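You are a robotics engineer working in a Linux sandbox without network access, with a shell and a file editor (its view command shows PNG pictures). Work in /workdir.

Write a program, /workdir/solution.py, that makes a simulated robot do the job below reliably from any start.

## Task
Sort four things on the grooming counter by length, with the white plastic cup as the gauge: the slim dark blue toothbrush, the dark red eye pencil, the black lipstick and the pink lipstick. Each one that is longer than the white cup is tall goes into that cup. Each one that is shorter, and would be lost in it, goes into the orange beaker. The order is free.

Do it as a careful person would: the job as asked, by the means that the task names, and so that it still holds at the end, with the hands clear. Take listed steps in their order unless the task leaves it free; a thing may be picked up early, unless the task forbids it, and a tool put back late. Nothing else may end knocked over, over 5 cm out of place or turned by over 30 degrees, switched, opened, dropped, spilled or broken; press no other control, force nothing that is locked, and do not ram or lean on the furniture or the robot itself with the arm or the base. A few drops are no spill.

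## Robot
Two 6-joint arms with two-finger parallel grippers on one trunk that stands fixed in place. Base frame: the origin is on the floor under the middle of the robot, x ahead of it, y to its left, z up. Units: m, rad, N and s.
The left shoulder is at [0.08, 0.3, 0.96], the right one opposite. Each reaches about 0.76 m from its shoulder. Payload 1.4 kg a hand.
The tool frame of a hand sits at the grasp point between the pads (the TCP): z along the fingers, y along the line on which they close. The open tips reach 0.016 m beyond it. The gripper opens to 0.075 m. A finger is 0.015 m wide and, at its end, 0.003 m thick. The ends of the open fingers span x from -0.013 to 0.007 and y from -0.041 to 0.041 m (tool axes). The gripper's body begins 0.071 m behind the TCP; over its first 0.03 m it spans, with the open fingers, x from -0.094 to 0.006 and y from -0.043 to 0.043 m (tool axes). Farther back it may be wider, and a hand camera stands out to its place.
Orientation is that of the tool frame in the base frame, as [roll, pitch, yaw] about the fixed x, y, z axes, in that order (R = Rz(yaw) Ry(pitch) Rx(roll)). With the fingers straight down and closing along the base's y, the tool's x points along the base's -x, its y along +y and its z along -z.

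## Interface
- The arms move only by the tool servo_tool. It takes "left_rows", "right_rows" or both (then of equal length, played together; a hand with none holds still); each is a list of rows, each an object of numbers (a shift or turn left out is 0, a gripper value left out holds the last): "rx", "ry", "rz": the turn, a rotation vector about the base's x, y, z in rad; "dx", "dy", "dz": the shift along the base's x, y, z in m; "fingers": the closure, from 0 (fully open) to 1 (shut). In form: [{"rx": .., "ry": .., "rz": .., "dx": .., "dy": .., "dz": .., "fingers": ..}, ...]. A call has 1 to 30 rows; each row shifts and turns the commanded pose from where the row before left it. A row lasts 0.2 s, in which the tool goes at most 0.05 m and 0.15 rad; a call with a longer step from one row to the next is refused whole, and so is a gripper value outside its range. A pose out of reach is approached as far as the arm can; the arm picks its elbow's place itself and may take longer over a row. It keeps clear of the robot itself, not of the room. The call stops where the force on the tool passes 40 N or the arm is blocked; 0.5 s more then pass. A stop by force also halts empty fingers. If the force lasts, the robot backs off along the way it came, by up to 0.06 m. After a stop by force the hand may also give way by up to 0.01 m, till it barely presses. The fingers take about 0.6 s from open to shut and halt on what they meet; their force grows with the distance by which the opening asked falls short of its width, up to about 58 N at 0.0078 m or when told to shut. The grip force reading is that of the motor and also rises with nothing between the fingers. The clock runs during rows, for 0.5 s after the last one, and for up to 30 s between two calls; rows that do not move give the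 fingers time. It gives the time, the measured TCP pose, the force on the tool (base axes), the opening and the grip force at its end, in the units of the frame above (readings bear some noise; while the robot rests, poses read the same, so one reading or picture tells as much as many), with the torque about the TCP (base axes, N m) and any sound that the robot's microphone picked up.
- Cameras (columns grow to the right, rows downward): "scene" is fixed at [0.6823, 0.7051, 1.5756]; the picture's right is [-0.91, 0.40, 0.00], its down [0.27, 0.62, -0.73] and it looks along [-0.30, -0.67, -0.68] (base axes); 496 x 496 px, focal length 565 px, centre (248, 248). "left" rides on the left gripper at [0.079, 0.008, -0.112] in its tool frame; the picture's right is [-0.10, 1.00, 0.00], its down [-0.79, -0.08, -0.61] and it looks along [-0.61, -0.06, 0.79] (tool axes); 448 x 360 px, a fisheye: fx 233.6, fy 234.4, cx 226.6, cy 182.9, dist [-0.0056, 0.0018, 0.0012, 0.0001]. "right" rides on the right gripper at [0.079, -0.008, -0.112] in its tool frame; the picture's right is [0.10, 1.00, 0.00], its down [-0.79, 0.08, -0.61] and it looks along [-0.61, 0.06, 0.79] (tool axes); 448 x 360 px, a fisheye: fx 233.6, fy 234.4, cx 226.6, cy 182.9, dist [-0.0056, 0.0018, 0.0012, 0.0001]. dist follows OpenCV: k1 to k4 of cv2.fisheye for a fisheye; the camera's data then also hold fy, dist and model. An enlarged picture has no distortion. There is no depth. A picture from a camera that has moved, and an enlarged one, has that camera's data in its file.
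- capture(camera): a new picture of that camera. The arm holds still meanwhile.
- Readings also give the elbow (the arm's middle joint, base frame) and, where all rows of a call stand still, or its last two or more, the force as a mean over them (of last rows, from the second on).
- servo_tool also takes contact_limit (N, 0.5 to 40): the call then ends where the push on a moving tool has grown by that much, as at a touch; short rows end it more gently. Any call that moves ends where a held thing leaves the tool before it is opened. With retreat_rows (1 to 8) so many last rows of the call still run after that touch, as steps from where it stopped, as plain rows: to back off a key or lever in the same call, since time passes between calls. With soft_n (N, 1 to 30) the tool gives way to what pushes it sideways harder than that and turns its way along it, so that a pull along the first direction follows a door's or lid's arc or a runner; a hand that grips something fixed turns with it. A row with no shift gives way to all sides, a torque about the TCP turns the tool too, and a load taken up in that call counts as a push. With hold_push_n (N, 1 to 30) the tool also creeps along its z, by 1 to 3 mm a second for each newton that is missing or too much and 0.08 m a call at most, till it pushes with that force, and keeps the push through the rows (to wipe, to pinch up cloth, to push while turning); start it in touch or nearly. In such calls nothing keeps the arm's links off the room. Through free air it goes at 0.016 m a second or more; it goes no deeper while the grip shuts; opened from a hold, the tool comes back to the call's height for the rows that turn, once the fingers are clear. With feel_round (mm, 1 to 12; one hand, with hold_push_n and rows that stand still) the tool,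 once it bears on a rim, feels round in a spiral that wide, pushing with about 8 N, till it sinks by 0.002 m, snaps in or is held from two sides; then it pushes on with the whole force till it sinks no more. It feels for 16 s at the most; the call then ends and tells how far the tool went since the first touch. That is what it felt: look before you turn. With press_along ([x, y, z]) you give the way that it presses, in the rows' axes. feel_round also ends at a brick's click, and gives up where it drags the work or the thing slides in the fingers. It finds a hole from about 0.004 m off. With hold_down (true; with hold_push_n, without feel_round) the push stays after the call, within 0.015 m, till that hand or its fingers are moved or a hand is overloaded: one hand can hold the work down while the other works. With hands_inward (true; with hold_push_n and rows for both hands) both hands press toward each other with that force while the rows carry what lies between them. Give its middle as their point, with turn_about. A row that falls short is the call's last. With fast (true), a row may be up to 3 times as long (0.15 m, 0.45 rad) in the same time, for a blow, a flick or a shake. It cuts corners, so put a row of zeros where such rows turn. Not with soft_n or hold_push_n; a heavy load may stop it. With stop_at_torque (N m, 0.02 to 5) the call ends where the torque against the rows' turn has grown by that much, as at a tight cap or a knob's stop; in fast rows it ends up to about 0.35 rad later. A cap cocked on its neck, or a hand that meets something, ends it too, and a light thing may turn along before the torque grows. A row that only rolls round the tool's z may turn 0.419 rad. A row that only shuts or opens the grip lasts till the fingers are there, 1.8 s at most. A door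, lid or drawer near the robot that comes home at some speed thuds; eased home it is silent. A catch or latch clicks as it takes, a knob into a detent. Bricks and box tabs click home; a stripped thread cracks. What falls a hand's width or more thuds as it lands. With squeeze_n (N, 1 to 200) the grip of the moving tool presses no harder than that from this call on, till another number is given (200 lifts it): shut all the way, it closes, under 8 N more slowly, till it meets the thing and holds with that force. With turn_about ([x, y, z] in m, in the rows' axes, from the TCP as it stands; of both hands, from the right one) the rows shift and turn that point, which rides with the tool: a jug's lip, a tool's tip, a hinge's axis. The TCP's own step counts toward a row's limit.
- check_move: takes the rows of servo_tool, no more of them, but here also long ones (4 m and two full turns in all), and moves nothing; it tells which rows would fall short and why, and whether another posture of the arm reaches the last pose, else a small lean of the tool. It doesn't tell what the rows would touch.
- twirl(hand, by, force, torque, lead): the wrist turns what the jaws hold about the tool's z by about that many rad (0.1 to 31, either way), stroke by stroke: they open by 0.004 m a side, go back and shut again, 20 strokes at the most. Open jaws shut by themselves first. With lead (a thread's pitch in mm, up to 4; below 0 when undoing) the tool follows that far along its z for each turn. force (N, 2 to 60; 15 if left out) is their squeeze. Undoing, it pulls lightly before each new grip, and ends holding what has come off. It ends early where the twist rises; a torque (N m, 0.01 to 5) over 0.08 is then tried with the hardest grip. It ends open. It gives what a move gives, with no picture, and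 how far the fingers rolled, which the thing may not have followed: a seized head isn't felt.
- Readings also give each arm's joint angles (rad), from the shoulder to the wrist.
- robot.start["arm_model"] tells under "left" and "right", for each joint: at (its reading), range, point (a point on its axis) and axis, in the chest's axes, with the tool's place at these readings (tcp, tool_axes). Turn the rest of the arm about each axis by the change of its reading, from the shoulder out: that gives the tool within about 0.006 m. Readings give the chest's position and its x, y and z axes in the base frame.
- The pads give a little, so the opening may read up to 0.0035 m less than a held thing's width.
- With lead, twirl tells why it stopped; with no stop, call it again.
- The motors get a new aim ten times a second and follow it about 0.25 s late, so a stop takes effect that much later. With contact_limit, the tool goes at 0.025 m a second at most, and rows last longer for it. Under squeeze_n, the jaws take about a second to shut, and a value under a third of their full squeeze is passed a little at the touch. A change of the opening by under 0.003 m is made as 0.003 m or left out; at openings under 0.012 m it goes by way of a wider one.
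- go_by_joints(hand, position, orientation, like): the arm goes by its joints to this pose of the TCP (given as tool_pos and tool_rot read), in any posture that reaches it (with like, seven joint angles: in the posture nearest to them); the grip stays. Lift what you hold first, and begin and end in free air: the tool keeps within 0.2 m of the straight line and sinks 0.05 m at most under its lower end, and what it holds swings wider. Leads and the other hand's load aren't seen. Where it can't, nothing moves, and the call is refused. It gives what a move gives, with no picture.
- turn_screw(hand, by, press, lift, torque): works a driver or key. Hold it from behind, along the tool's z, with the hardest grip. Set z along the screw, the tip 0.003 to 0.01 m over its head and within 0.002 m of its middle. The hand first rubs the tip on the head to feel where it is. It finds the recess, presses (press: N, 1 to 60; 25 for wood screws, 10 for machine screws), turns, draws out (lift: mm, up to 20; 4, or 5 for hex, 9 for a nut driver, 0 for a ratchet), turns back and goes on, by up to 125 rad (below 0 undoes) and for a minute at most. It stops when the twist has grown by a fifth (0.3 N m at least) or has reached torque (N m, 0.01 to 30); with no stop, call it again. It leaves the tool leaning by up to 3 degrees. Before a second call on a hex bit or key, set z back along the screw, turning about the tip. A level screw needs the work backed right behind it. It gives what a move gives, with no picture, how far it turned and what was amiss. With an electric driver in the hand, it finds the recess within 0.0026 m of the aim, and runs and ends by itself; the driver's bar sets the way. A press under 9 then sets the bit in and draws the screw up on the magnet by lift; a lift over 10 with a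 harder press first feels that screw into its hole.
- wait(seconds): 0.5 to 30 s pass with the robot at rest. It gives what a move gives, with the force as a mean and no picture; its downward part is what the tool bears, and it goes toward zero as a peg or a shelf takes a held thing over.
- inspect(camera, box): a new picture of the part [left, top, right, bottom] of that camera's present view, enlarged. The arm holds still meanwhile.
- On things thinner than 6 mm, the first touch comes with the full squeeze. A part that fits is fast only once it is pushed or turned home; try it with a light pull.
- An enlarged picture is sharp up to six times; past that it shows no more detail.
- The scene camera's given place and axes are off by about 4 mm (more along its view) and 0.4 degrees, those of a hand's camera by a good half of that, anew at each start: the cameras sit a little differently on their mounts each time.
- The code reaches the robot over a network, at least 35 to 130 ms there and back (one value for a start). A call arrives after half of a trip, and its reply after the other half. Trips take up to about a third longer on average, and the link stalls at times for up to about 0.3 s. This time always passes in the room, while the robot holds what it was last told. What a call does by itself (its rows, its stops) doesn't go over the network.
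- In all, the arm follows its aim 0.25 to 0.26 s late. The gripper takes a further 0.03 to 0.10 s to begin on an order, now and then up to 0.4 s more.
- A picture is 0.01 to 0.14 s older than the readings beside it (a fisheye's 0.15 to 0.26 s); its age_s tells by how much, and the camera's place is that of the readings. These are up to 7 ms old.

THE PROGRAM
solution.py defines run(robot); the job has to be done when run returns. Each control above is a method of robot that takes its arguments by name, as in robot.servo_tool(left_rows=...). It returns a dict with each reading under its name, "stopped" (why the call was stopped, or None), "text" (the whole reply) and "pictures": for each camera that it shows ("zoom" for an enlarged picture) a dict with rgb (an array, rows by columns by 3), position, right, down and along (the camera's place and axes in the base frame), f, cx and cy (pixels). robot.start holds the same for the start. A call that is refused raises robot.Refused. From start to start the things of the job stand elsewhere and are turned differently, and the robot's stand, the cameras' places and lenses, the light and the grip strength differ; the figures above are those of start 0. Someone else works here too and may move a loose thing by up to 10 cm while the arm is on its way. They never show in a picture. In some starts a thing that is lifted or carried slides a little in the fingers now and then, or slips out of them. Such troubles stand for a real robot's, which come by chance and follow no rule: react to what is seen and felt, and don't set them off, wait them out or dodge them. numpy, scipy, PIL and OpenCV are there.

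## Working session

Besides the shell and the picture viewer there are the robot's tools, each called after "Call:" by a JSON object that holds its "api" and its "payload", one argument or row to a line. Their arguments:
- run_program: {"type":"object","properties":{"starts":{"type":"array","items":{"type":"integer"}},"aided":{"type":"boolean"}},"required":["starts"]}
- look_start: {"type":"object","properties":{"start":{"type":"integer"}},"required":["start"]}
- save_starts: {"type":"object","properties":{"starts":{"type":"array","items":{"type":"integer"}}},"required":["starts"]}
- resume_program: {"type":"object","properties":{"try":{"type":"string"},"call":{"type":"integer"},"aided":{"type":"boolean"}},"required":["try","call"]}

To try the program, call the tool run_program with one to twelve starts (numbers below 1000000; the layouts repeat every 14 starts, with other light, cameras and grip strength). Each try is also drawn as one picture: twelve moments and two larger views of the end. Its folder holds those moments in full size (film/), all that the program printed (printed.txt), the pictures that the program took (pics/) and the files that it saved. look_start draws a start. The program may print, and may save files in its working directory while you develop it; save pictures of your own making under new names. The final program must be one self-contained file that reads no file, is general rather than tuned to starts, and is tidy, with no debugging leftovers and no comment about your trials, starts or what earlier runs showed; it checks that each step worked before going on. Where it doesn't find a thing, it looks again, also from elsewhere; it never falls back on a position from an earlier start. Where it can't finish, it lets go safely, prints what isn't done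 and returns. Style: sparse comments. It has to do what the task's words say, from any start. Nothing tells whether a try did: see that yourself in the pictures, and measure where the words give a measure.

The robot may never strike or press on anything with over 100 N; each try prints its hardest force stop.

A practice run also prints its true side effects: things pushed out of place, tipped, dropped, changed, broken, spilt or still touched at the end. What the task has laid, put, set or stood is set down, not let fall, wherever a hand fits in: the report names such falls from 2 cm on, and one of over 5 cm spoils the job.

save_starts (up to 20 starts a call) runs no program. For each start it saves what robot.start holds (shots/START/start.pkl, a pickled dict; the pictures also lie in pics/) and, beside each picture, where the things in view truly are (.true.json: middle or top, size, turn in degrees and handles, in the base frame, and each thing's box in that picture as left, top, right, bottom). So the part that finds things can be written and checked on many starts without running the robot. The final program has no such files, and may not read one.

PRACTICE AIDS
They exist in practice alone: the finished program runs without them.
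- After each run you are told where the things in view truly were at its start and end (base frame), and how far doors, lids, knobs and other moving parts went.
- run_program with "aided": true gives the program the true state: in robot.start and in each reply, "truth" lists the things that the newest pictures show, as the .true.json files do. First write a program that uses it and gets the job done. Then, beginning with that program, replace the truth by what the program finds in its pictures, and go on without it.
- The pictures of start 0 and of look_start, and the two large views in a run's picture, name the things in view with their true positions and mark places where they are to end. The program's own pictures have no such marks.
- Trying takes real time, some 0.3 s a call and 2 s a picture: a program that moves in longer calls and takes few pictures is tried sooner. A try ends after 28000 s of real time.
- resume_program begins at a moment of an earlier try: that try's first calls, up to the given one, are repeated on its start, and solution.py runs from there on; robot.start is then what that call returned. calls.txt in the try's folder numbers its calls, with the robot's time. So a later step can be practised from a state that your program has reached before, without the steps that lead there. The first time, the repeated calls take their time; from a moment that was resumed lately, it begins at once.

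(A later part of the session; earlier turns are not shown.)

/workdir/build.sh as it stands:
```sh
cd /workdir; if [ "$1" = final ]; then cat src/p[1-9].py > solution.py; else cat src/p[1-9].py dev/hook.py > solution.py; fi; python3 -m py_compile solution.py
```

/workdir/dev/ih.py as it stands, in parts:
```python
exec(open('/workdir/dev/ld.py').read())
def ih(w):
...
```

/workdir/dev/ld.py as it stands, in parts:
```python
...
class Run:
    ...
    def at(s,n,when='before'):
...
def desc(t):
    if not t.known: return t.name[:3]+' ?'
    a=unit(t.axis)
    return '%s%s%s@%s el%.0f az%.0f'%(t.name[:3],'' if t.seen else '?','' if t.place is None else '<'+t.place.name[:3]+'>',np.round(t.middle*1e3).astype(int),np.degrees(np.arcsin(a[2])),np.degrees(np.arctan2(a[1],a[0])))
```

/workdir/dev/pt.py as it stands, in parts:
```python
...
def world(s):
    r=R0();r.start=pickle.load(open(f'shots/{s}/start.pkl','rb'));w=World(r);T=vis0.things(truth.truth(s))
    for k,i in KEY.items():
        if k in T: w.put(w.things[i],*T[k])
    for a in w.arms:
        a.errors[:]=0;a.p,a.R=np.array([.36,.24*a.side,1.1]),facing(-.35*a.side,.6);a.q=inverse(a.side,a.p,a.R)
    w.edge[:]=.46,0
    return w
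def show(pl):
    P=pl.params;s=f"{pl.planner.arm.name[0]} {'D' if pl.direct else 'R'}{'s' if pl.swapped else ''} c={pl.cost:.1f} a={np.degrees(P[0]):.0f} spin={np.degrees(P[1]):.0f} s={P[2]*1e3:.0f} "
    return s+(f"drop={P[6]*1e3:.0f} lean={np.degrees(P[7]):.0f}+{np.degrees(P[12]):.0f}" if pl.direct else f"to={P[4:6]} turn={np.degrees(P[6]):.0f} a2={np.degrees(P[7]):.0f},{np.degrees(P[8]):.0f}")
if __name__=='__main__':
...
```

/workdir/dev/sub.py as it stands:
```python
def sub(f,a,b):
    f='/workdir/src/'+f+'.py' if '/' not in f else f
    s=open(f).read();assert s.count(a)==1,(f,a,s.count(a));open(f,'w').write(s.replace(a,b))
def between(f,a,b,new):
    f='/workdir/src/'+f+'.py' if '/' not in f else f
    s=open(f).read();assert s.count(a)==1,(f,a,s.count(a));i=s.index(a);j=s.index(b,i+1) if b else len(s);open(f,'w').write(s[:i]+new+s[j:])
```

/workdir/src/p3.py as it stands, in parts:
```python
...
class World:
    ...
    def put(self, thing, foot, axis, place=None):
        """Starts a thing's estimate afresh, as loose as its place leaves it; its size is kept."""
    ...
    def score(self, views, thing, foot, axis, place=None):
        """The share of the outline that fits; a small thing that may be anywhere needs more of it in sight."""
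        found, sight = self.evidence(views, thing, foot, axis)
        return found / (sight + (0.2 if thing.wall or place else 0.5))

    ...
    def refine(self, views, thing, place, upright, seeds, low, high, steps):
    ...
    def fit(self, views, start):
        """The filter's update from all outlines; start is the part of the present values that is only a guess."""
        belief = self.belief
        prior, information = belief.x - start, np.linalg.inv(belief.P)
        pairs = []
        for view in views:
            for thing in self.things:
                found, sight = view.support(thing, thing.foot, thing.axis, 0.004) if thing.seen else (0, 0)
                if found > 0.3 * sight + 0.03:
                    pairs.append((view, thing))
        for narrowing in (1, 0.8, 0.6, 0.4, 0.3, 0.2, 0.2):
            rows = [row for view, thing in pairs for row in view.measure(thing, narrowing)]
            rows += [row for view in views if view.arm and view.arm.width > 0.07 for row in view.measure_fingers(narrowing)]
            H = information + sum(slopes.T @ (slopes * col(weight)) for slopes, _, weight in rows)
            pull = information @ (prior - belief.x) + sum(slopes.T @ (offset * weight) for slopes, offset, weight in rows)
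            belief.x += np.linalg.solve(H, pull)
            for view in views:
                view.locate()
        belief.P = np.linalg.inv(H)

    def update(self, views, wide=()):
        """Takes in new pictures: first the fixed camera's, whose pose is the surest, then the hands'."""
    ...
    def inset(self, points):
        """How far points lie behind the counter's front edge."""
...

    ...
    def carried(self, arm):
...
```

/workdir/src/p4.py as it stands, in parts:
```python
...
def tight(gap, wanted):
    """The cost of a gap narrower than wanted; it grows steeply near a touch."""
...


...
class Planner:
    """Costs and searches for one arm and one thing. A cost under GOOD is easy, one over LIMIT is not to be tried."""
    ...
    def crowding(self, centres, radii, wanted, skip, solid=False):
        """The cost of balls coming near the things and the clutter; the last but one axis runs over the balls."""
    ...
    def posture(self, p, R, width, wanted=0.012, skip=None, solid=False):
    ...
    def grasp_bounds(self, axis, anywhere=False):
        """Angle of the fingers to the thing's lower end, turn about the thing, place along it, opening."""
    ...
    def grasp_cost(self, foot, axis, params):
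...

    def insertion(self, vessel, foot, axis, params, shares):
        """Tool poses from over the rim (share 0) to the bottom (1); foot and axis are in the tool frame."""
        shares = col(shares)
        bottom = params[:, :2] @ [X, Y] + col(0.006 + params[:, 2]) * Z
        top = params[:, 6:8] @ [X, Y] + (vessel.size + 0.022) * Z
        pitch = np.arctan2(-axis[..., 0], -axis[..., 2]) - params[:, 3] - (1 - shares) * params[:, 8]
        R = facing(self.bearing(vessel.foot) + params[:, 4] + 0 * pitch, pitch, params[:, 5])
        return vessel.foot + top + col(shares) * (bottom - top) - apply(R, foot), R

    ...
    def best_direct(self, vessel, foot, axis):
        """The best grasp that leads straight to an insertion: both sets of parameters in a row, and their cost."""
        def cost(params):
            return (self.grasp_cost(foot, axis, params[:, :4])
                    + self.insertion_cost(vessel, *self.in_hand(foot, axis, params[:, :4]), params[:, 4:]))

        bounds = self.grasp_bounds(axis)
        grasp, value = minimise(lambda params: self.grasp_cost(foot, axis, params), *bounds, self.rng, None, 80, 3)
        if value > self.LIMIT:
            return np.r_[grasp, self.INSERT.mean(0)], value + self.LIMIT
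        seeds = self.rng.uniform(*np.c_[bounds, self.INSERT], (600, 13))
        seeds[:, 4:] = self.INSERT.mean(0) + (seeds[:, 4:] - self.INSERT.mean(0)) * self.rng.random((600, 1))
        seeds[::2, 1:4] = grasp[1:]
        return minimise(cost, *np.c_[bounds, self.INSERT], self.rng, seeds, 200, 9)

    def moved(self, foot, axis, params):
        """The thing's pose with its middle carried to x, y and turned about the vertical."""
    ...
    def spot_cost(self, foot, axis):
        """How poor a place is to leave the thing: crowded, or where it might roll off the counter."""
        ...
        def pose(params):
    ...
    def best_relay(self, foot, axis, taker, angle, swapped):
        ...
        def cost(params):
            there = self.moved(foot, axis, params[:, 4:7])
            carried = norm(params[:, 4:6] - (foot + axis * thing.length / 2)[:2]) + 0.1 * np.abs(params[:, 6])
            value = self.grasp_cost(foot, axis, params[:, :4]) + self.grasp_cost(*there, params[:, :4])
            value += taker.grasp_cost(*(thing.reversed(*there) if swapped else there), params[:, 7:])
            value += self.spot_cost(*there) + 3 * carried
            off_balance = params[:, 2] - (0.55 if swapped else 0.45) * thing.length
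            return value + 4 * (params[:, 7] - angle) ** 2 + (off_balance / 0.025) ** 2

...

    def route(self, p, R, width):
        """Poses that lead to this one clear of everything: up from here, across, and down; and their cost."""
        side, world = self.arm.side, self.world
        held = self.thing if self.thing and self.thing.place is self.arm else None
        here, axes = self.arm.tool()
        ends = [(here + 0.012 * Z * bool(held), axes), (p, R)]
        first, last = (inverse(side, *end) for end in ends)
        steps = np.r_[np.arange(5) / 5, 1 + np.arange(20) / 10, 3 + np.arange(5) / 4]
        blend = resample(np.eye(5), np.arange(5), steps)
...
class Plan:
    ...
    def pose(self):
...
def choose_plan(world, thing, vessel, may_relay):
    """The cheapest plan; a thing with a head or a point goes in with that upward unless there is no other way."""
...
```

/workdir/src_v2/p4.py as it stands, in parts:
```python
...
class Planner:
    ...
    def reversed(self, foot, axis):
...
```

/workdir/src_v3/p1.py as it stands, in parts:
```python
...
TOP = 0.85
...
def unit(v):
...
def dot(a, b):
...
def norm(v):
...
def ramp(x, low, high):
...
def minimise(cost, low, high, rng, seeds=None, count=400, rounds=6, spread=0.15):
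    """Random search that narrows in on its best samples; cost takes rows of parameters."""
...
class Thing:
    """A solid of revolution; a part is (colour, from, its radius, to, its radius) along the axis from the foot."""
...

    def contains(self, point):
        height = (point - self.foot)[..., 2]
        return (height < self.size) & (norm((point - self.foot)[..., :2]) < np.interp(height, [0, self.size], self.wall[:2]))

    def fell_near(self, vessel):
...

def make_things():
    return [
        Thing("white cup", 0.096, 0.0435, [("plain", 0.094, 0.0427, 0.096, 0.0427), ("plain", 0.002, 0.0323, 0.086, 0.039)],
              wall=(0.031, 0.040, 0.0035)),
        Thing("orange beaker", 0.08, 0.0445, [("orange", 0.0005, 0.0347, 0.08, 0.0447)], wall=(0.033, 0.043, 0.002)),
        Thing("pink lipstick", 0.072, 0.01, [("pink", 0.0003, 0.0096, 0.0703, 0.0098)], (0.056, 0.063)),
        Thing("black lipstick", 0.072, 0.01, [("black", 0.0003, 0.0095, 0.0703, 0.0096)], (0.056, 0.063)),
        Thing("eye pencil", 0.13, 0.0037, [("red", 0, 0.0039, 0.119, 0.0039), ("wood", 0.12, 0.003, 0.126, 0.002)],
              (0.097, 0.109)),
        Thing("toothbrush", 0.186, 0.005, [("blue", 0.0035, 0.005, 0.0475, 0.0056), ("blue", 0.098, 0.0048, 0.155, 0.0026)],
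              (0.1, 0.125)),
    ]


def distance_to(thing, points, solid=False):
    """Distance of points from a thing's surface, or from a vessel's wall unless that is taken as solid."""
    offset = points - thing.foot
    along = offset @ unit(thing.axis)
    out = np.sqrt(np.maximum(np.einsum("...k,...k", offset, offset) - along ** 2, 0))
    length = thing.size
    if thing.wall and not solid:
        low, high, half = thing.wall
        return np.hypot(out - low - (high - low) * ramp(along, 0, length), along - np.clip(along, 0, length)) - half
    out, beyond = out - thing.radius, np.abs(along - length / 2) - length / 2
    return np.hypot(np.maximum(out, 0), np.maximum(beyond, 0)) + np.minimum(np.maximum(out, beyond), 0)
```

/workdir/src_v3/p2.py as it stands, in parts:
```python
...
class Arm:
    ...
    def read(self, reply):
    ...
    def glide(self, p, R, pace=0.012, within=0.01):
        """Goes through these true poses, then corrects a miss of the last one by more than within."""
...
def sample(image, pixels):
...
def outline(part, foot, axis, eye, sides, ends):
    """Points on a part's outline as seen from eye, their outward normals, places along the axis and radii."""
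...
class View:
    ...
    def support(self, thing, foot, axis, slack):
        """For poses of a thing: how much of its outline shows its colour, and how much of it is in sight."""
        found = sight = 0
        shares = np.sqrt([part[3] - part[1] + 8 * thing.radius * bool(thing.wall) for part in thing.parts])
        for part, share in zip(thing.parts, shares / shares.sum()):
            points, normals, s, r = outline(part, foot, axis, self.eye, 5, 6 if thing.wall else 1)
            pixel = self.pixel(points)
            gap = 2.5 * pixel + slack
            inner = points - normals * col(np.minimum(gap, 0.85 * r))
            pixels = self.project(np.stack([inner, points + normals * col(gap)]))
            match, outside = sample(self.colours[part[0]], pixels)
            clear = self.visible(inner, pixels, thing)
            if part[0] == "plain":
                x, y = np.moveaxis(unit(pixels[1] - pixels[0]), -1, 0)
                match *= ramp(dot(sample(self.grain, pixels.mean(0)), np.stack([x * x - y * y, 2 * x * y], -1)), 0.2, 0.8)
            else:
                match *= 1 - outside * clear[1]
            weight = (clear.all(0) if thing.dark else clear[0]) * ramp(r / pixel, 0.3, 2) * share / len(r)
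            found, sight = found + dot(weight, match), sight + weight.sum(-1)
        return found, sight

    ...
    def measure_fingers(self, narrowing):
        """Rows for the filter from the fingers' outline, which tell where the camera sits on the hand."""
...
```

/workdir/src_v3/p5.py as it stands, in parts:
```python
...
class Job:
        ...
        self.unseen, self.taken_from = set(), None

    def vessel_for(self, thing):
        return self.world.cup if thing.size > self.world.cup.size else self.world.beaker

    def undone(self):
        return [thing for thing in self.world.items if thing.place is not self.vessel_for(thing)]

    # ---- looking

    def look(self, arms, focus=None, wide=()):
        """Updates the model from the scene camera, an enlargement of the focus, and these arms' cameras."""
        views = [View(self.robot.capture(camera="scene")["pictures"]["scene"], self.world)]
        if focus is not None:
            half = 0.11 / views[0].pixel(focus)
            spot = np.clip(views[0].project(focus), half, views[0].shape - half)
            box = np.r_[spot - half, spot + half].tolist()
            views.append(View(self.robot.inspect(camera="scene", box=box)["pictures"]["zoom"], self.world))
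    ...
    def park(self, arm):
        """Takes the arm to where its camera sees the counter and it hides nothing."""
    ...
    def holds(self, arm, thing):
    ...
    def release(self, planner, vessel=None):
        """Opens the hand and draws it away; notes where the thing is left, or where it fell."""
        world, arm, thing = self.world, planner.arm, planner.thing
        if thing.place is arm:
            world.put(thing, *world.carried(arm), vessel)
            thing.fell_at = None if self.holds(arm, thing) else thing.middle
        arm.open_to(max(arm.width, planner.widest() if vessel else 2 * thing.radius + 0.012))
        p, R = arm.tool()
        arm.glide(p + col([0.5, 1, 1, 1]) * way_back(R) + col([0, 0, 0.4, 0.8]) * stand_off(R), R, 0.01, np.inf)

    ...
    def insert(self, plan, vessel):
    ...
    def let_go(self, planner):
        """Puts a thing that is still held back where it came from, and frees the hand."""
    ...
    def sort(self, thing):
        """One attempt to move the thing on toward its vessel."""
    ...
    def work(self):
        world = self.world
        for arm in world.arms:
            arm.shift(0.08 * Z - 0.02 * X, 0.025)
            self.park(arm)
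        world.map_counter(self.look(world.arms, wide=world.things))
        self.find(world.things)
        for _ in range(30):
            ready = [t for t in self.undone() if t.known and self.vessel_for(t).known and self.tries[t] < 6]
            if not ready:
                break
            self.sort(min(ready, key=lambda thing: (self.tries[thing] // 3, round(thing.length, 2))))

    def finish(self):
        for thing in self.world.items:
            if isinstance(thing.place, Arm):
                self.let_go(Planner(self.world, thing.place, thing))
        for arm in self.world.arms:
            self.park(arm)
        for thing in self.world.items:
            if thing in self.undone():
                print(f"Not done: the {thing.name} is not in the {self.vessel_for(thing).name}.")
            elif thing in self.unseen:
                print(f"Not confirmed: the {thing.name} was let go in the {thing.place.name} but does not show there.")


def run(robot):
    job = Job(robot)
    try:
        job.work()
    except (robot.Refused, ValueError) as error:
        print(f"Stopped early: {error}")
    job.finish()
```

View /tmp/a.jpg

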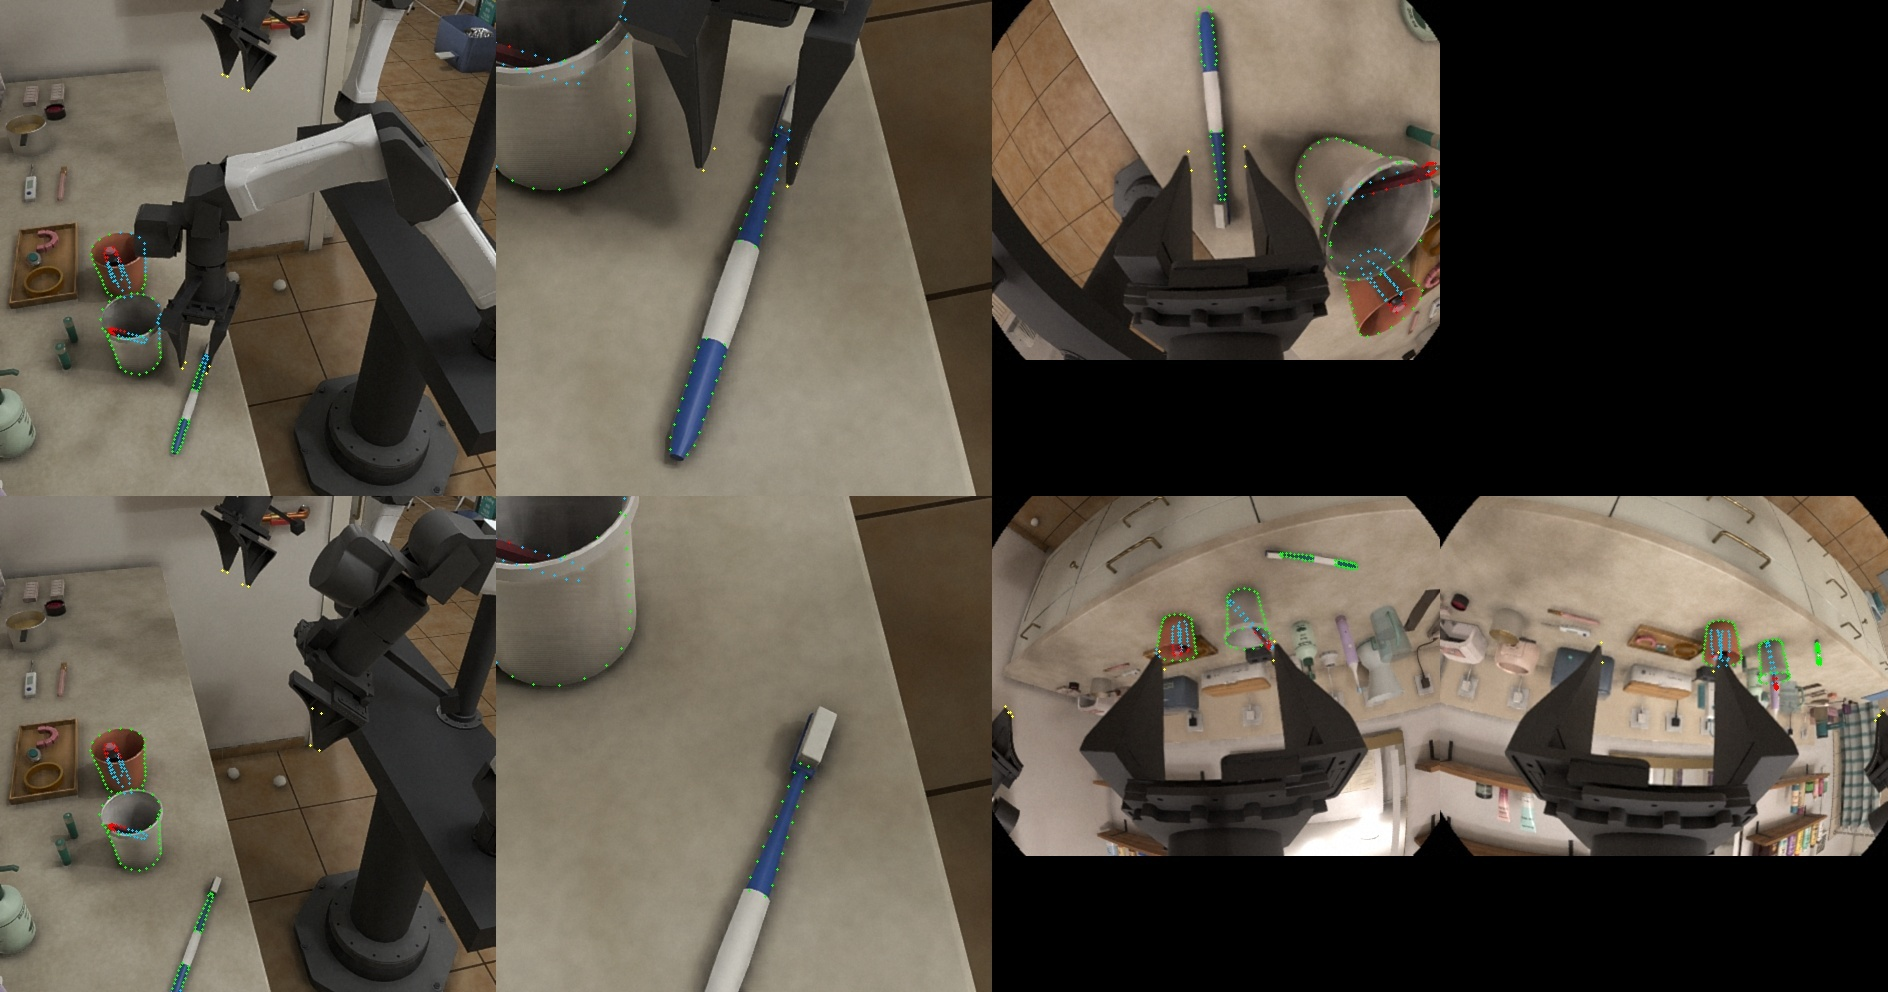

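```bash
cd /workdir && python - <<'EOF'
import sys; sys.path.insert(0,'dev')
from sub import *
sub('p1','''    def contains(self, point):
''','''    def at_rest(self, foot, axis):
        """The pose in which it settles on the counter from this one."""
        middle, flat = foot + axis * self.length / 2, abs(unit(axis)[2]) < 0.7
        axis = unit(axis * (X + Y if flat else Z)) * norm(axis)
        middle[2] = TOP + (self.radius if flat else self.size / 2)
        return middle - axis * self.length / 2, axis

    def contains(self, point):
''')
sub('p5','''            world.put(thing, *world.carried(arm), vessel)
            thing.fell_at = None if self.holds(arm, thing) else thing.middle
''','''            pose, held = world.carried(arm), self.holds(arm, thing)
            world.put(thing, *(thing.at_rest(*pose) if held and not vessel else pose), vessel)
            thing.fell_at = None if held else thing.middle
''')
EOF
cat > /tmp/rl.py <<'EOF'
import sys
exec(open('/workdir/dev/ld.py').read())
def show(pl):
    P=pl.params;s=f"{pl.planner.arm.name[0]} {'D' if pl.direct else 'R'}{'s' if pl.swapped else ''} c={pl.cost:.1f} a={np.degrees(P[0]):.0f} "
    return s+(f"drop={P[6]*1e3:.0f}" if pl.direct else f"to={P[4:6]} turn={np.degrees(P[6]):.0f} a2={np.degrees(P[7]):.0f}")
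for name,n in (('015_start11',10),('015_start10',17),('015_start13',10),('015_start8',10)):
  r=Run(name); w=r.w
  for rep in range(2):
    r.at(n,'after'); t=w.items[1]; out=[desc(t)]
    for k in range(4):
        pl=choose_plan(w,t,w.beaker,k<3); out.append(show(pl))
        if pl.direct: break
        f,a=pl.planner.moved(*pl.pose(),pl.params[None,4:7]);f,a=f[0],a[0]
        if pl.swapped: f,a=t.reversed(f,a)
        w.put(t,f,a)
    print(name,' | '.join(out),flush=True)
EOF
export OMP_NUM_THREADS=1 OPENBLAS_NUM_THREADS=1; python /tmp/rl.py; sed -i 's/return value + 4 \* (params\[:, 7\] - angle) \*\* 2/return value + (4 if thing.slim else 20) * (params[:, 7] - angle) ** 2/' src/p4.py; echo; python /tmp/rl.py
```

```text
015_start11 bla@[ 554 -277  860] el-0 az23 | r R c=2.5 a=109 to=[ 0.49 -0.29] turn=-28 a2=103 | r R c=2.0 a=103 to=[ 0.49 -0.29] turn=-1 a2=103 | r R c=1.9 a=105 to=[ 0.5  -0.29] turn=2 a2=104 | r D c=13.6 a=103 drop=21
015_start11 bla@[ 554 -277  860] el-0 az23 | r R c=2.9 a=114 to=[ 0.5  -0.31] turn=-0 a2=103 | r R c=1.8 a=104 to=[ 0.49 -0.31] turn=-13 a2=103 | r R c=1.8 a=102 to=[ 0.49 -0.31] turn=-8 a2=103 | r D c=13.9 a=102 drop=22
015_start10 bla@[ 592 -156  860] el-0 az6 | r R c=2.7 a=117 to=[ 0.5  -0.27] turn=0 a2=104 | r R c=5.3 a=114 to=[0.5 0. ] turn=1 a2=119 | r R c=3.0 a=115 to=[ 0.5 -0.2] turn=-0 a2=105 | r D c=11.9 a=103 drop=36
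015_start10 bla@[ 592 -156  860] el-0 az6 | r R c=4.0 a=130 to=[0.53 0.01] turn=77 a2=61 | l D c=5.9 a=70 drop=23
015_start13 bla@[ 536 -235  860] el-0 az-0 | r R c=5.4 a=119 to=[0.5  0.03] turn=1 a2=116 | r R c=3.1 a=117 to=[ 0.51 -0.23] turn=1 a2=101 | r D c=10.3 a=101 drop=34
015_start13 bla@[ 536 -235  860] el-0 az-0 | r R c=4.6 a=127 to=[0.51 0.02] turn=88 a2=70 | l D c=6.0 a=71 drop=26
015_start8 bla@[ 542 -146  860] el0 az156 | r Rs c=3.1 a=127 to=[0.52 0.08] turn=65 a2=78 | l D c=6.8 a=69 drop=27
015_start8 bla@[ 542 -146  860] el0 az156 | r Rs c=1.5 a=115 to=[ 0.54 -0.26] turn=-36 a2=74 | r D c=4.9 a=64 drop=17

015_start11 bla@[ 554 -277  860] el-0 az23 | r R c=5.6 a=110 to=[ 0.51 -0.36] turn=31 a2=91 | r Ds c=5.9 a=69 drop=24
015_start11 bla@[ 554 -277  860] el-0 az23 | r R c=4.6 a=110 to=[ 0.51 -0.27] turn=-92 a2=83 | r Ds c=5.4 a=69 drop=21
015_start10 bla@[ 592 -156  860] el-0 az6 | r R c=5.0 a=119 to=[ 0.51 -0.33] turn=65 a2=81 | r Ds c=5.4 a=63 drop=21
015_start10 bla@[ 592 -156  860] el-0 az6 | r R c=3.9 a=122 to=[ 0.51 -0.  ] turn=74 a2=70 | l D c=4.3 a=66 drop=17
015_start13 bla@[ 536 -235  860] el-0 az-0 | r R c=4.6 a=125 to=[0.51 0.03] turn=87 a2=71 | l D c=6.5 a=70 drop=25
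015_start13 bla@[ 536 -235  860] el-0 az-0 | r R c=6.0 a=120 to=[0.5  0.01] turn=86 a2=69 | l D c=4.7 a=63 drop=18
015_start8 bla@[ 542 -146  860] el0 az156 | r Rs c=2.5 a=119 to=[0.51 0.02] turn=54 a2=71 | l D c=4.6 a=60 drop=16
015_start8 bla@[ 542 -146  860] el0 az156 | r Rs c=1.7 a=117 to=[ 0.53 -0.19] turn=-26 a2=74 | r D c=5.0 a=71 drop=20
```

```bash
cd /workdir && pkill -f dev/st.py; grep -c ok /tmp/st2.txt; grep -c FAIL /tmp/st2.txt; awk 'length>120{print FILENAME":"FNR": "$0}' src/p*.py; python -m pyflakes --version 2>/dev/null; python - <<'EOF'
import re,collections
s=''.join(open(f'/workdir/src/p{i}.py').read() for i in range(1,6))
c=collections.Counter(re.findall(r'[A-Za-z_]\w*',s))
import ast
t=ast.parse(s)
for n in ast.walk(t):
    if isinstance(n,(ast.FunctionDef,ast.ClassDef)) and c[n.name]<2: print('unused def',n.name)
    if isinstance(n,ast.FunctionDef):
        st={x.id for x in ast.walk(n) if isinstance(x,ast.Name) and isinstance(x.ctx,ast.Store)}|{a.arg for a in n.args.args}
        ld={x.id for x in ast.walk(n) if isinstance(x,ast.Name) and isinstance(x.ctx,ast.Load)}
        u=st-ld-{'_','self'}
        if u: print(n.name,u)
EOF
```

```text
60
0
src/p1.py:238:         return (height < self.size) & (norm((point - self.foot)[..., :2]) < np.interp(height, [0, self.size], self.wall[:2]))
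src/p1.py:246:         Thing("white cup", 0.096, 0.0435, [("plain", 0.094, 0.0427, 0.096, 0.0427), ("plain", 0.002, 0.0323, 0.086, 0.039)],
src/p1.py:253:         Thing("toothbrush", 0.186, 0.005, [("blue", 0.0035, 0.005, 0.0475, 0.0056), ("blue", 0.098, 0.0048, 0.155, 0.0026)],
src/p2.py:276:                 match *= ramp(dot(sample(self.grain, pixels.mean(0)), np.stack([x * x - y * y, 2 * x * y], -1)), 0.2, 0.8)
src/p3.py:79:         return self.refine(views, thing, None, upright, seeds, seeds.min(0) - 0.02, seeds.max(0) + 0.02, [0.008, 0.008, 0.1])
src/p3.py:85:         return self.refine(views, thing, None, False, seeds, seeds.min(0) - 0.1, seeds.max(0) + 0.1, [0.003, 0.003, 0.03])
src/p3.py:104:             value += 0.08 * (np.abs(axis[:, 2] - thing.axis[2]) > 0.5) - 0.06 * ramp(norm(middle - thing.middle), 0.03, 0.005)
src/p3.py:121:         seeds = self.rng.uniform(low, high, (4000, 4)) * np.c_[np.ones((4000, 2)), np.tile(self.rng.random((4000, 1)), 2)]
src/p3.py:159:             now, held = self.score(views, thing, thing.foot, thing.axis, thing.place) * thing.known, isinstance(thing.place, Arm)
src/p3.py:202:             rows += [row for view in views if view.arm and view.arm.width > 0.07 for row in view.measure_fingers(narrowing)]
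src/p3.py:204:             pull = information @ (prior - belief.x) + sum(slopes.T @ (offset * weight) for slopes, offset, weight in rows)
src/p4.py:38:         return (1.5 * ramp(margin, 0.3, 0) ** 2 + 150 * np.maximum(0.05 - margin, 0)).sum(-1) + 4 * ramp(q[..., 2], 0.85, 0.45) ** 2
src/p4.py:50:                 cost = cost + (np.minimum(tight(gap, wanted / 2), 6) if thing.place and not solid else tight(gap, wanted))
src/p4.py:97:         return cost + np.where(lying, awkward, 0.3 * params[:, 1] ** 2) + ramp(params[:, 3] - 2 * self.thing.radius, 0.026, 0.014)
src/p4.py:166:         return (self.crowding(stick, self.thing.radius, 0.025, [self.thing]) + tight(inset[..., 3:9].min(-1) - 0.005, 0.02)
src/p4.py:189:             return (self.posture(way_out, axes, 2 * self.thing.radius + 0.012).max(0) + self.spot_cost(foot, axis) + 15 * askew
src/p4.py:210:         bounds = np.c_[self.grasp_bounds(axis, True), [[0.42, -0.4, -np.pi], [0.65, 0.4, np.pi]], taker.grasp_bounds(axis)]
src/p4.py:211:         grasp, value = minimise(lambda params: self.grasp_cost(foot, axis, params), *bounds[:, :4], self.rng, None, 80, 3)
src/p4.py:215:         return (seeds[0], value + self.LIMIT) if value > self.LIMIT else minimise(cost, *bounds, self.rng, seeds, 200, 9)
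src/p5.py:50:             params, value = minimise(cost, [0.3, -0.5, 1.02, -0.6, -0.1, -1.7], [0.7, 0.5, 1.2, 0.6, 1.2, 1.7], self.rng, None, 150)
src/p5.py:82:         return cost < Planner.LIMIT and arm.glide(*path, 0.02 if planner.thing and planner.thing.place is arm else 0.025)
support {'s'}
```

```bash
cd /workdir && rm -rf src_v4 && cp -r src src_v4 && python - <<'EOF'
import sys; sys.path.insert(0,'dev')
from sub import *
sub('p1','''        height = (point - self.foot)[..., 2]
        return (height < self.size) & (norm((point - self.foot)[..., :2]) < np.interp(height, [0, self.size], self.wall[:2]))
''','''        offset = point - self.foot
        height = offset[..., 2]
        return (height < self.size) & (norm(offset[..., :2]) < np.interp(height, [0, self.size], self.wall[:2]))
''')
between('p1','def make_things():','def distance_to','''def make_things():
    """Nominal shapes; each thing's true size is measured from the pictures."""
    return [
        Thing("white cup", 0.096, 0.0435,
              [("plain", 0.094, 0.0427, 0.096, 0.0427), ("plain", 0.002, 0.0323, 0.086, 0.039)],
              wall=(0.031, 0.040, 0.0035)),
        Thing("orange beaker", 0.08, 0.0445, [("orange", 0.0005, 0.0347, 0.08, 0.0447)], wall=(0.033, 0.043, 0.002)),
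        Thing("pink lipstick", 0.072, 0.01, [("pink", 0.0003, 0.0096, 0.0703, 0.0098)], grip=(0.056, 0.063)),
        Thing("black lipstick", 0.072, 0.01, [("black", 0.0003, 0.0095, 0.0703, 0.0096)], grip=(0.056, 0.063)),
        Thing("eye pencil", 0.13, 0.0037,
              [("red", 0, 0.0039, 0.119, 0.0039), ("wood", 0.12, 0.003, 0.126, 0.002)], grip=(0.097, 0.109)),
        Thing("toothbrush", 0.186, 0.005,
              [("blue", 0.0035, 0.005, 0.0475, 0.0056), ("blue", 0.098, 0.0048, 0.155, 0.0026)], grip=(0.1, 0.125)),
    ]


''')
sub('p2','''                match *= ramp(dot(sample(self.grain, pixels.mean(0)), np.stack([x * x - y * y, 2 * x * y], -1)), 0.2, 0.8)
''','''                doubled = np.stack([x * x - y * y, 2 * x * y], -1)
                match *= ramp(dot(sample(self.grain, pixels.mean(0)), doubled), 0.2, 0.8)
''')
sub('p2','''            points, normals, s, r = outline(part, foot, axis, self.eye, 5,''','''            points, normals, _, r = outline(part, foot, axis, self.eye, 5,''')
sub('p3','''        return self.refine(views, thing, None, upright, seeds, seeds.min(0) - 0.02, seeds.max(0) + 0.02, [0.008, 0.008, 0.1])
''','''        low, high = seeds.min(0) - 0.02, seeds.max(0) + 0.02
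        return self.refine(views, thing, None, upright, seeds, low, high, [0.008, 0.008, 0.1])
''')
sub('p3','''        return self.refine(views, thing, None, False, seeds, seeds.min(0) - 0.1, seeds.max(0) + 0.1, [0.003, 0.003, 0.03])
''','''        low, high = seeds.min(0) - 0.1, seeds.max(0) + 0.1
        return self.refine(views, thing, None, False, seeds, low, high, [0.003, 0.003, 0.03])
''')
sub('p3','''            value += 0.08 * (np.abs(axis[:, 2] - thing.axis[2]) > 0.5) - 0.06 * ramp(norm(middle - thing.middle), 0.03, 0.005)
''','''            value += 0.08 * (np.abs(axis[:, 2] - thing.axis[2]) > 0.5)
            value -= 0.06 * ramp(norm(middle - thing.middle), 0.03, 0.005)
''')
sub('p3','''        seeds = self.rng.uniform(low, high, (4000, 4)) * np.c_[np.ones((4000, 2)), np.tile(self.rng.random((4000, 1)), 2)]
''','''        seeds = self.rng.uniform(low, high, (4000, 4))
        seeds[:, 2:] *= self.rng.random((4000, 1))
''')
sub('p3','''            now, held = self.score(views, thing, thing.foot, thing.axis, thing.place) * thing.known, isinstance(thing.place, Arm)
''','''            now = self.score(views, thing, thing.foot, thing.axis, thing.place) * thing.known
            held = isinstance(thing.place, Arm)
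''')
sub('p3','''        pairs = []
''','''        pairs, open_hands = [], [view for view in views if view.arm and view.arm.width > 0.07]
''')
sub('p3','''            rows += [row for view in views if view.arm and view.arm.width > 0.07 for row in view.measure_fingers(narrowing)]
''','''            rows += [row for view in open_hands for row in view.measure_fingers(narrowing)]
''')
sub('p3','''            pull = information @ (prior - belief.x) + sum(slopes.T @ (offset * weight) for slopes, offset, weight in rows)
            belief.x += np.linalg.solve(H, pull)
''','''            pull = sum(slopes.T @ (offset * weight) for slopes, offset, weight in rows)
            belief.x += np.linalg.solve(H, pull + information @ (prior - belief.x))
''')
sub('p4','''        return (1.5 * ramp(margin, 0.3, 0) ** 2 + 150 * np.maximum(0.05 - margin, 0)).sum(-1) + 4 * ramp(q[..., 2], 0.85, 0.45) ** 2
''','''        near_end = 1.5 * ramp(margin, 0.3, 0) ** 2 + 150 * np.maximum(0.05 - margin, 0)
        return near_end.sum(-1) + 4 * ramp(q[..., 2], 0.85, 0.45) ** 2
''')
sub('p4','''                cost = cost + (np.minimum(tight(gap, wanted / 2), 6) if thing.place and not solid else tight(gap, wanted))
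''','''                gives_way = thing.place and not solid
                cost = cost + (np.minimum(tight(gap, wanted / 2), 6) if gives_way else tight(gap, wanted))
''')
sub('p4','''        return cost + np.where(lying, awkward, 0.3 * params[:, 1] ** 2) + ramp(params[:, 3] - 2 * self.thing.radius, 0.026, 0.014)
''','''        narrow = ramp(params[:, 3] - 2 * self.thing.radius, 0.026, 0.014)
        return cost + np.where(lying, awkward, 0.3 * params[:, 1] ** 2) + narrow
''')
sub('p4','''        return (self.crowding(stick, self.thing.radius, 0.025, [self.thing]) + tight(inset[..., 3:9].min(-1) - 0.005, 0.02)
                + 1.5 * rolls_off)
''','''        overhangs = tight(inset[..., 3:9].min(-1) - 0.005, 0.02)
        return self.crowding(stick, self.thing.radius, 0.025, [self.thing]) + overhangs + 1.5 * rolls_off
''')
sub('p4','''            return (self.posture(way_out, axes, 2 * self.thing.radius + 0.012).max(0) + self.spot_cost(foot, axis) + 15 * askew
                    + 60 * norm(params[:, :2]) + 6 * np.abs(params[:, 2]) + norm(params[:, 3:]))
''','''            return (self.posture(way_out, axes, 2 * self.thing.radius + 0.012).max(0) + self.spot_cost(foot, axis)
                    + 15 * askew + 60 * norm(params[:, :2]) + 6 * np.abs(params[:, 2]) + norm(params[:, 3:]))
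''')
sub('p4','''    def insertion(self, vessel, foot, axis, params, shares):
''','''    def best_grasp(self, foot, axis, bounds):
        return minimise(lambda params: self.grasp_cost(foot, axis, params), *bounds, self.rng, None, 80, 3)

    def insertion(self, vessel, foot, axis, params, shares):
''')
sub('p4','''        grasp, value = minimise(lambda params: self.grasp_cost(foot, axis, params), *bounds, self.rng, None, 80, 3)
        if value''','''        grasp, value = self.best_grasp(foot, axis, bounds)
        if value''')
between('p4','''        bounds = np.c_[self.grasp_bounds(axis, True), [[0.42''','''    def route(''','''        places = [[0.42, -0.4, -np.pi], [0.65, 0.4, np.pi]]
        bounds = np.c_[self.grasp_bounds(axis, True), places, taker.grasp_bounds(axis)]
        grasp, value = self.best_grasp(foot, axis, bounds[:, :4])
        seeds = self.rng.uniform(*bounds, (1200, 11))
        seeds[:, [1, 8]] *= 0.3
        seeds[::2, :4] = grasp
        if value > self.LIMIT:
            return seeds[0], value + self.LIMIT
        return minimise(cost, *bounds, self.rng, seeds, 200, 9)

''')
sub('p5','''            params, value = minimise(cost, [0.3, -0.5, 1.02, -0.6, -0.1, -1.7], [0.7, 0.5, 1.2, 0.6, 1.2, 1.7], self.rng, None, 150)
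''','''            low, high = [0.3, -0.5, 1.02, -0.6, -0.1, -1.7], [0.7, 0.5, 1.2, 0.6, 1.2, 1.7]
            params, value = minimise(cost, low, high, self.rng, None, 150)
''')
sub('p5','''        return cost < Planner.LIMIT and arm.glide(*path, 0.02 if planner.thing and planner.thing.place is arm else 0.025)
''','''        loaded = planner.thing and planner.thing.place is arm
        return cost < Planner.LIMIT and arm.glide(*path, 0.02 if loaded else 0.025)
''')
sub('p5','''    # ---- looking
''','''    def next_thing(self):
        """The shortest that is left, so that nothing sticks up in the way; one that keeps failing comes last."""
        ready = [t for t in self.undone() if t.known and self.vessel_for(t).known and self.tries[t] < 6]
        return min(ready, key=lambda thing: (self.tries[thing] // 3, round(thing.length, 2)), default=None)

    # ---- looking
''')
between('p5','''        for _ in range(30):
            ready =''',None,'''        for _ in range(30):
            if not self.next_thing():
                self.look(world.arms, wide=world.items)
            if not self.next_thing():
                break
            self.sort(self.next_thing())

    def clear_hands(self):
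        for thing in self.world.items:
            if isinstance(thing.place, Arm):
                self.let_go(Planner(self.world, thing.place, thing))
        for arm in self.world.arms:
            self.park(arm)

    def report(self):
        for thing in self.world.items:
            if thing in self.undone():
                print(f"Not done: the {thing.name} is not in the {self.vessel_for(thing).name}.")
            elif thing in self.unseen:
                print(f"Not confirmed: the {thing.name} was let go in the {thing.place.name} but does not show there.")


def run(robot):
    job = Job(robot)
    for step in (job.work, job.clear_hands):
        try:
            step()
        except (robot.Refused, ValueError) as error:
            print(f"Stopped early: {error}")
    job.report()
''')
EOF
awk 'length>120{print FILENAME":"FNR}' src/p*.py
cat > dev/fin.py <<'EOF'
import sys,os
exec(open('/workdir/dev/ld.py').read())
for name in sys.argv[1:]:
    name=os.path.basename(name); r=Run(name); w=r.w
    v=r.at(len(r.S),'after'); v=[x for x in v if x.arm or x.focal[0]<900]
    pl=[t.place for t in w.items]
    w.update(v,w.items)
    bad=[desc(t) for t,p in zip(w.items,pl) if t.place is not p]
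    print(name,len(v),''.join('+' if t.seen else '-' for t in w.items),bad or '',flush=True)
EOF
export OMP_NUM_THREADS=1 OPENBLAS_NUM_THREADS=1; (python dev/fin.py runs/009_* runs/010_* runs/015_* > /tmp/f1.txt 2>&1 &) ; python dev/fin.py runs/011_* runs/012_start[1-5] runs/013_start{6,9,10} > /tmp/f2.txt 2>&1; sleep 20; cat /tmp/f1.txt /tmp/f2.txt | paste - - -
```

```text
009_start15 3 ++++ 	009_start19 3 ++++ 	009_start21 3 ++++ 
009_start23 3 ++++ 	009_start24 3 ++++ 	009_start26 3 ++++ 
010_start14 3 ++++ 	010_start16 3 ++++ 	010_start17 3 ++++ 
010_start18 3 ++++ 	010_start20 3 ++++ 	010_start22 3 ++++ 
010_start25 3 ++++ 	010_start27 3 ++++ 	015_start10 3 ++++ 
015_start11 3 ++++ 	015_start12 3 ++++ 	015_start13 3 +++- 
015_start6 3 ++++ 	015_start8 3 ++++ 	011_start101 3 ++++ 
011_start102 3 ++-+ 	011_start103 3 ++++ 	011_start104 3 ++++ 
011_start105 3 ++++ 	011_start106 3 ++++ 	011_start107 3 ++++ 
011_start108 3 ++++ 	011_start109 3 ++++ 	011_start110 3 ++++ 
011_start111 3 ++++ 	011_start113 3 ++++ 	012_start1 3 ++++ 
012_start2 3 ++++ 	012_start3 3 ++++ 	012_start4 3 ++++ 
012_start5 3 ++++ 	013_start6 3 ++++ 	013_start9 3 ++++ 
013_start10 3 ++++ 		
```

```bash
cd /workdir && sh build.sh && rm -rf src_v5 && cp -r src src_v5
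```

```text
(no output)
```

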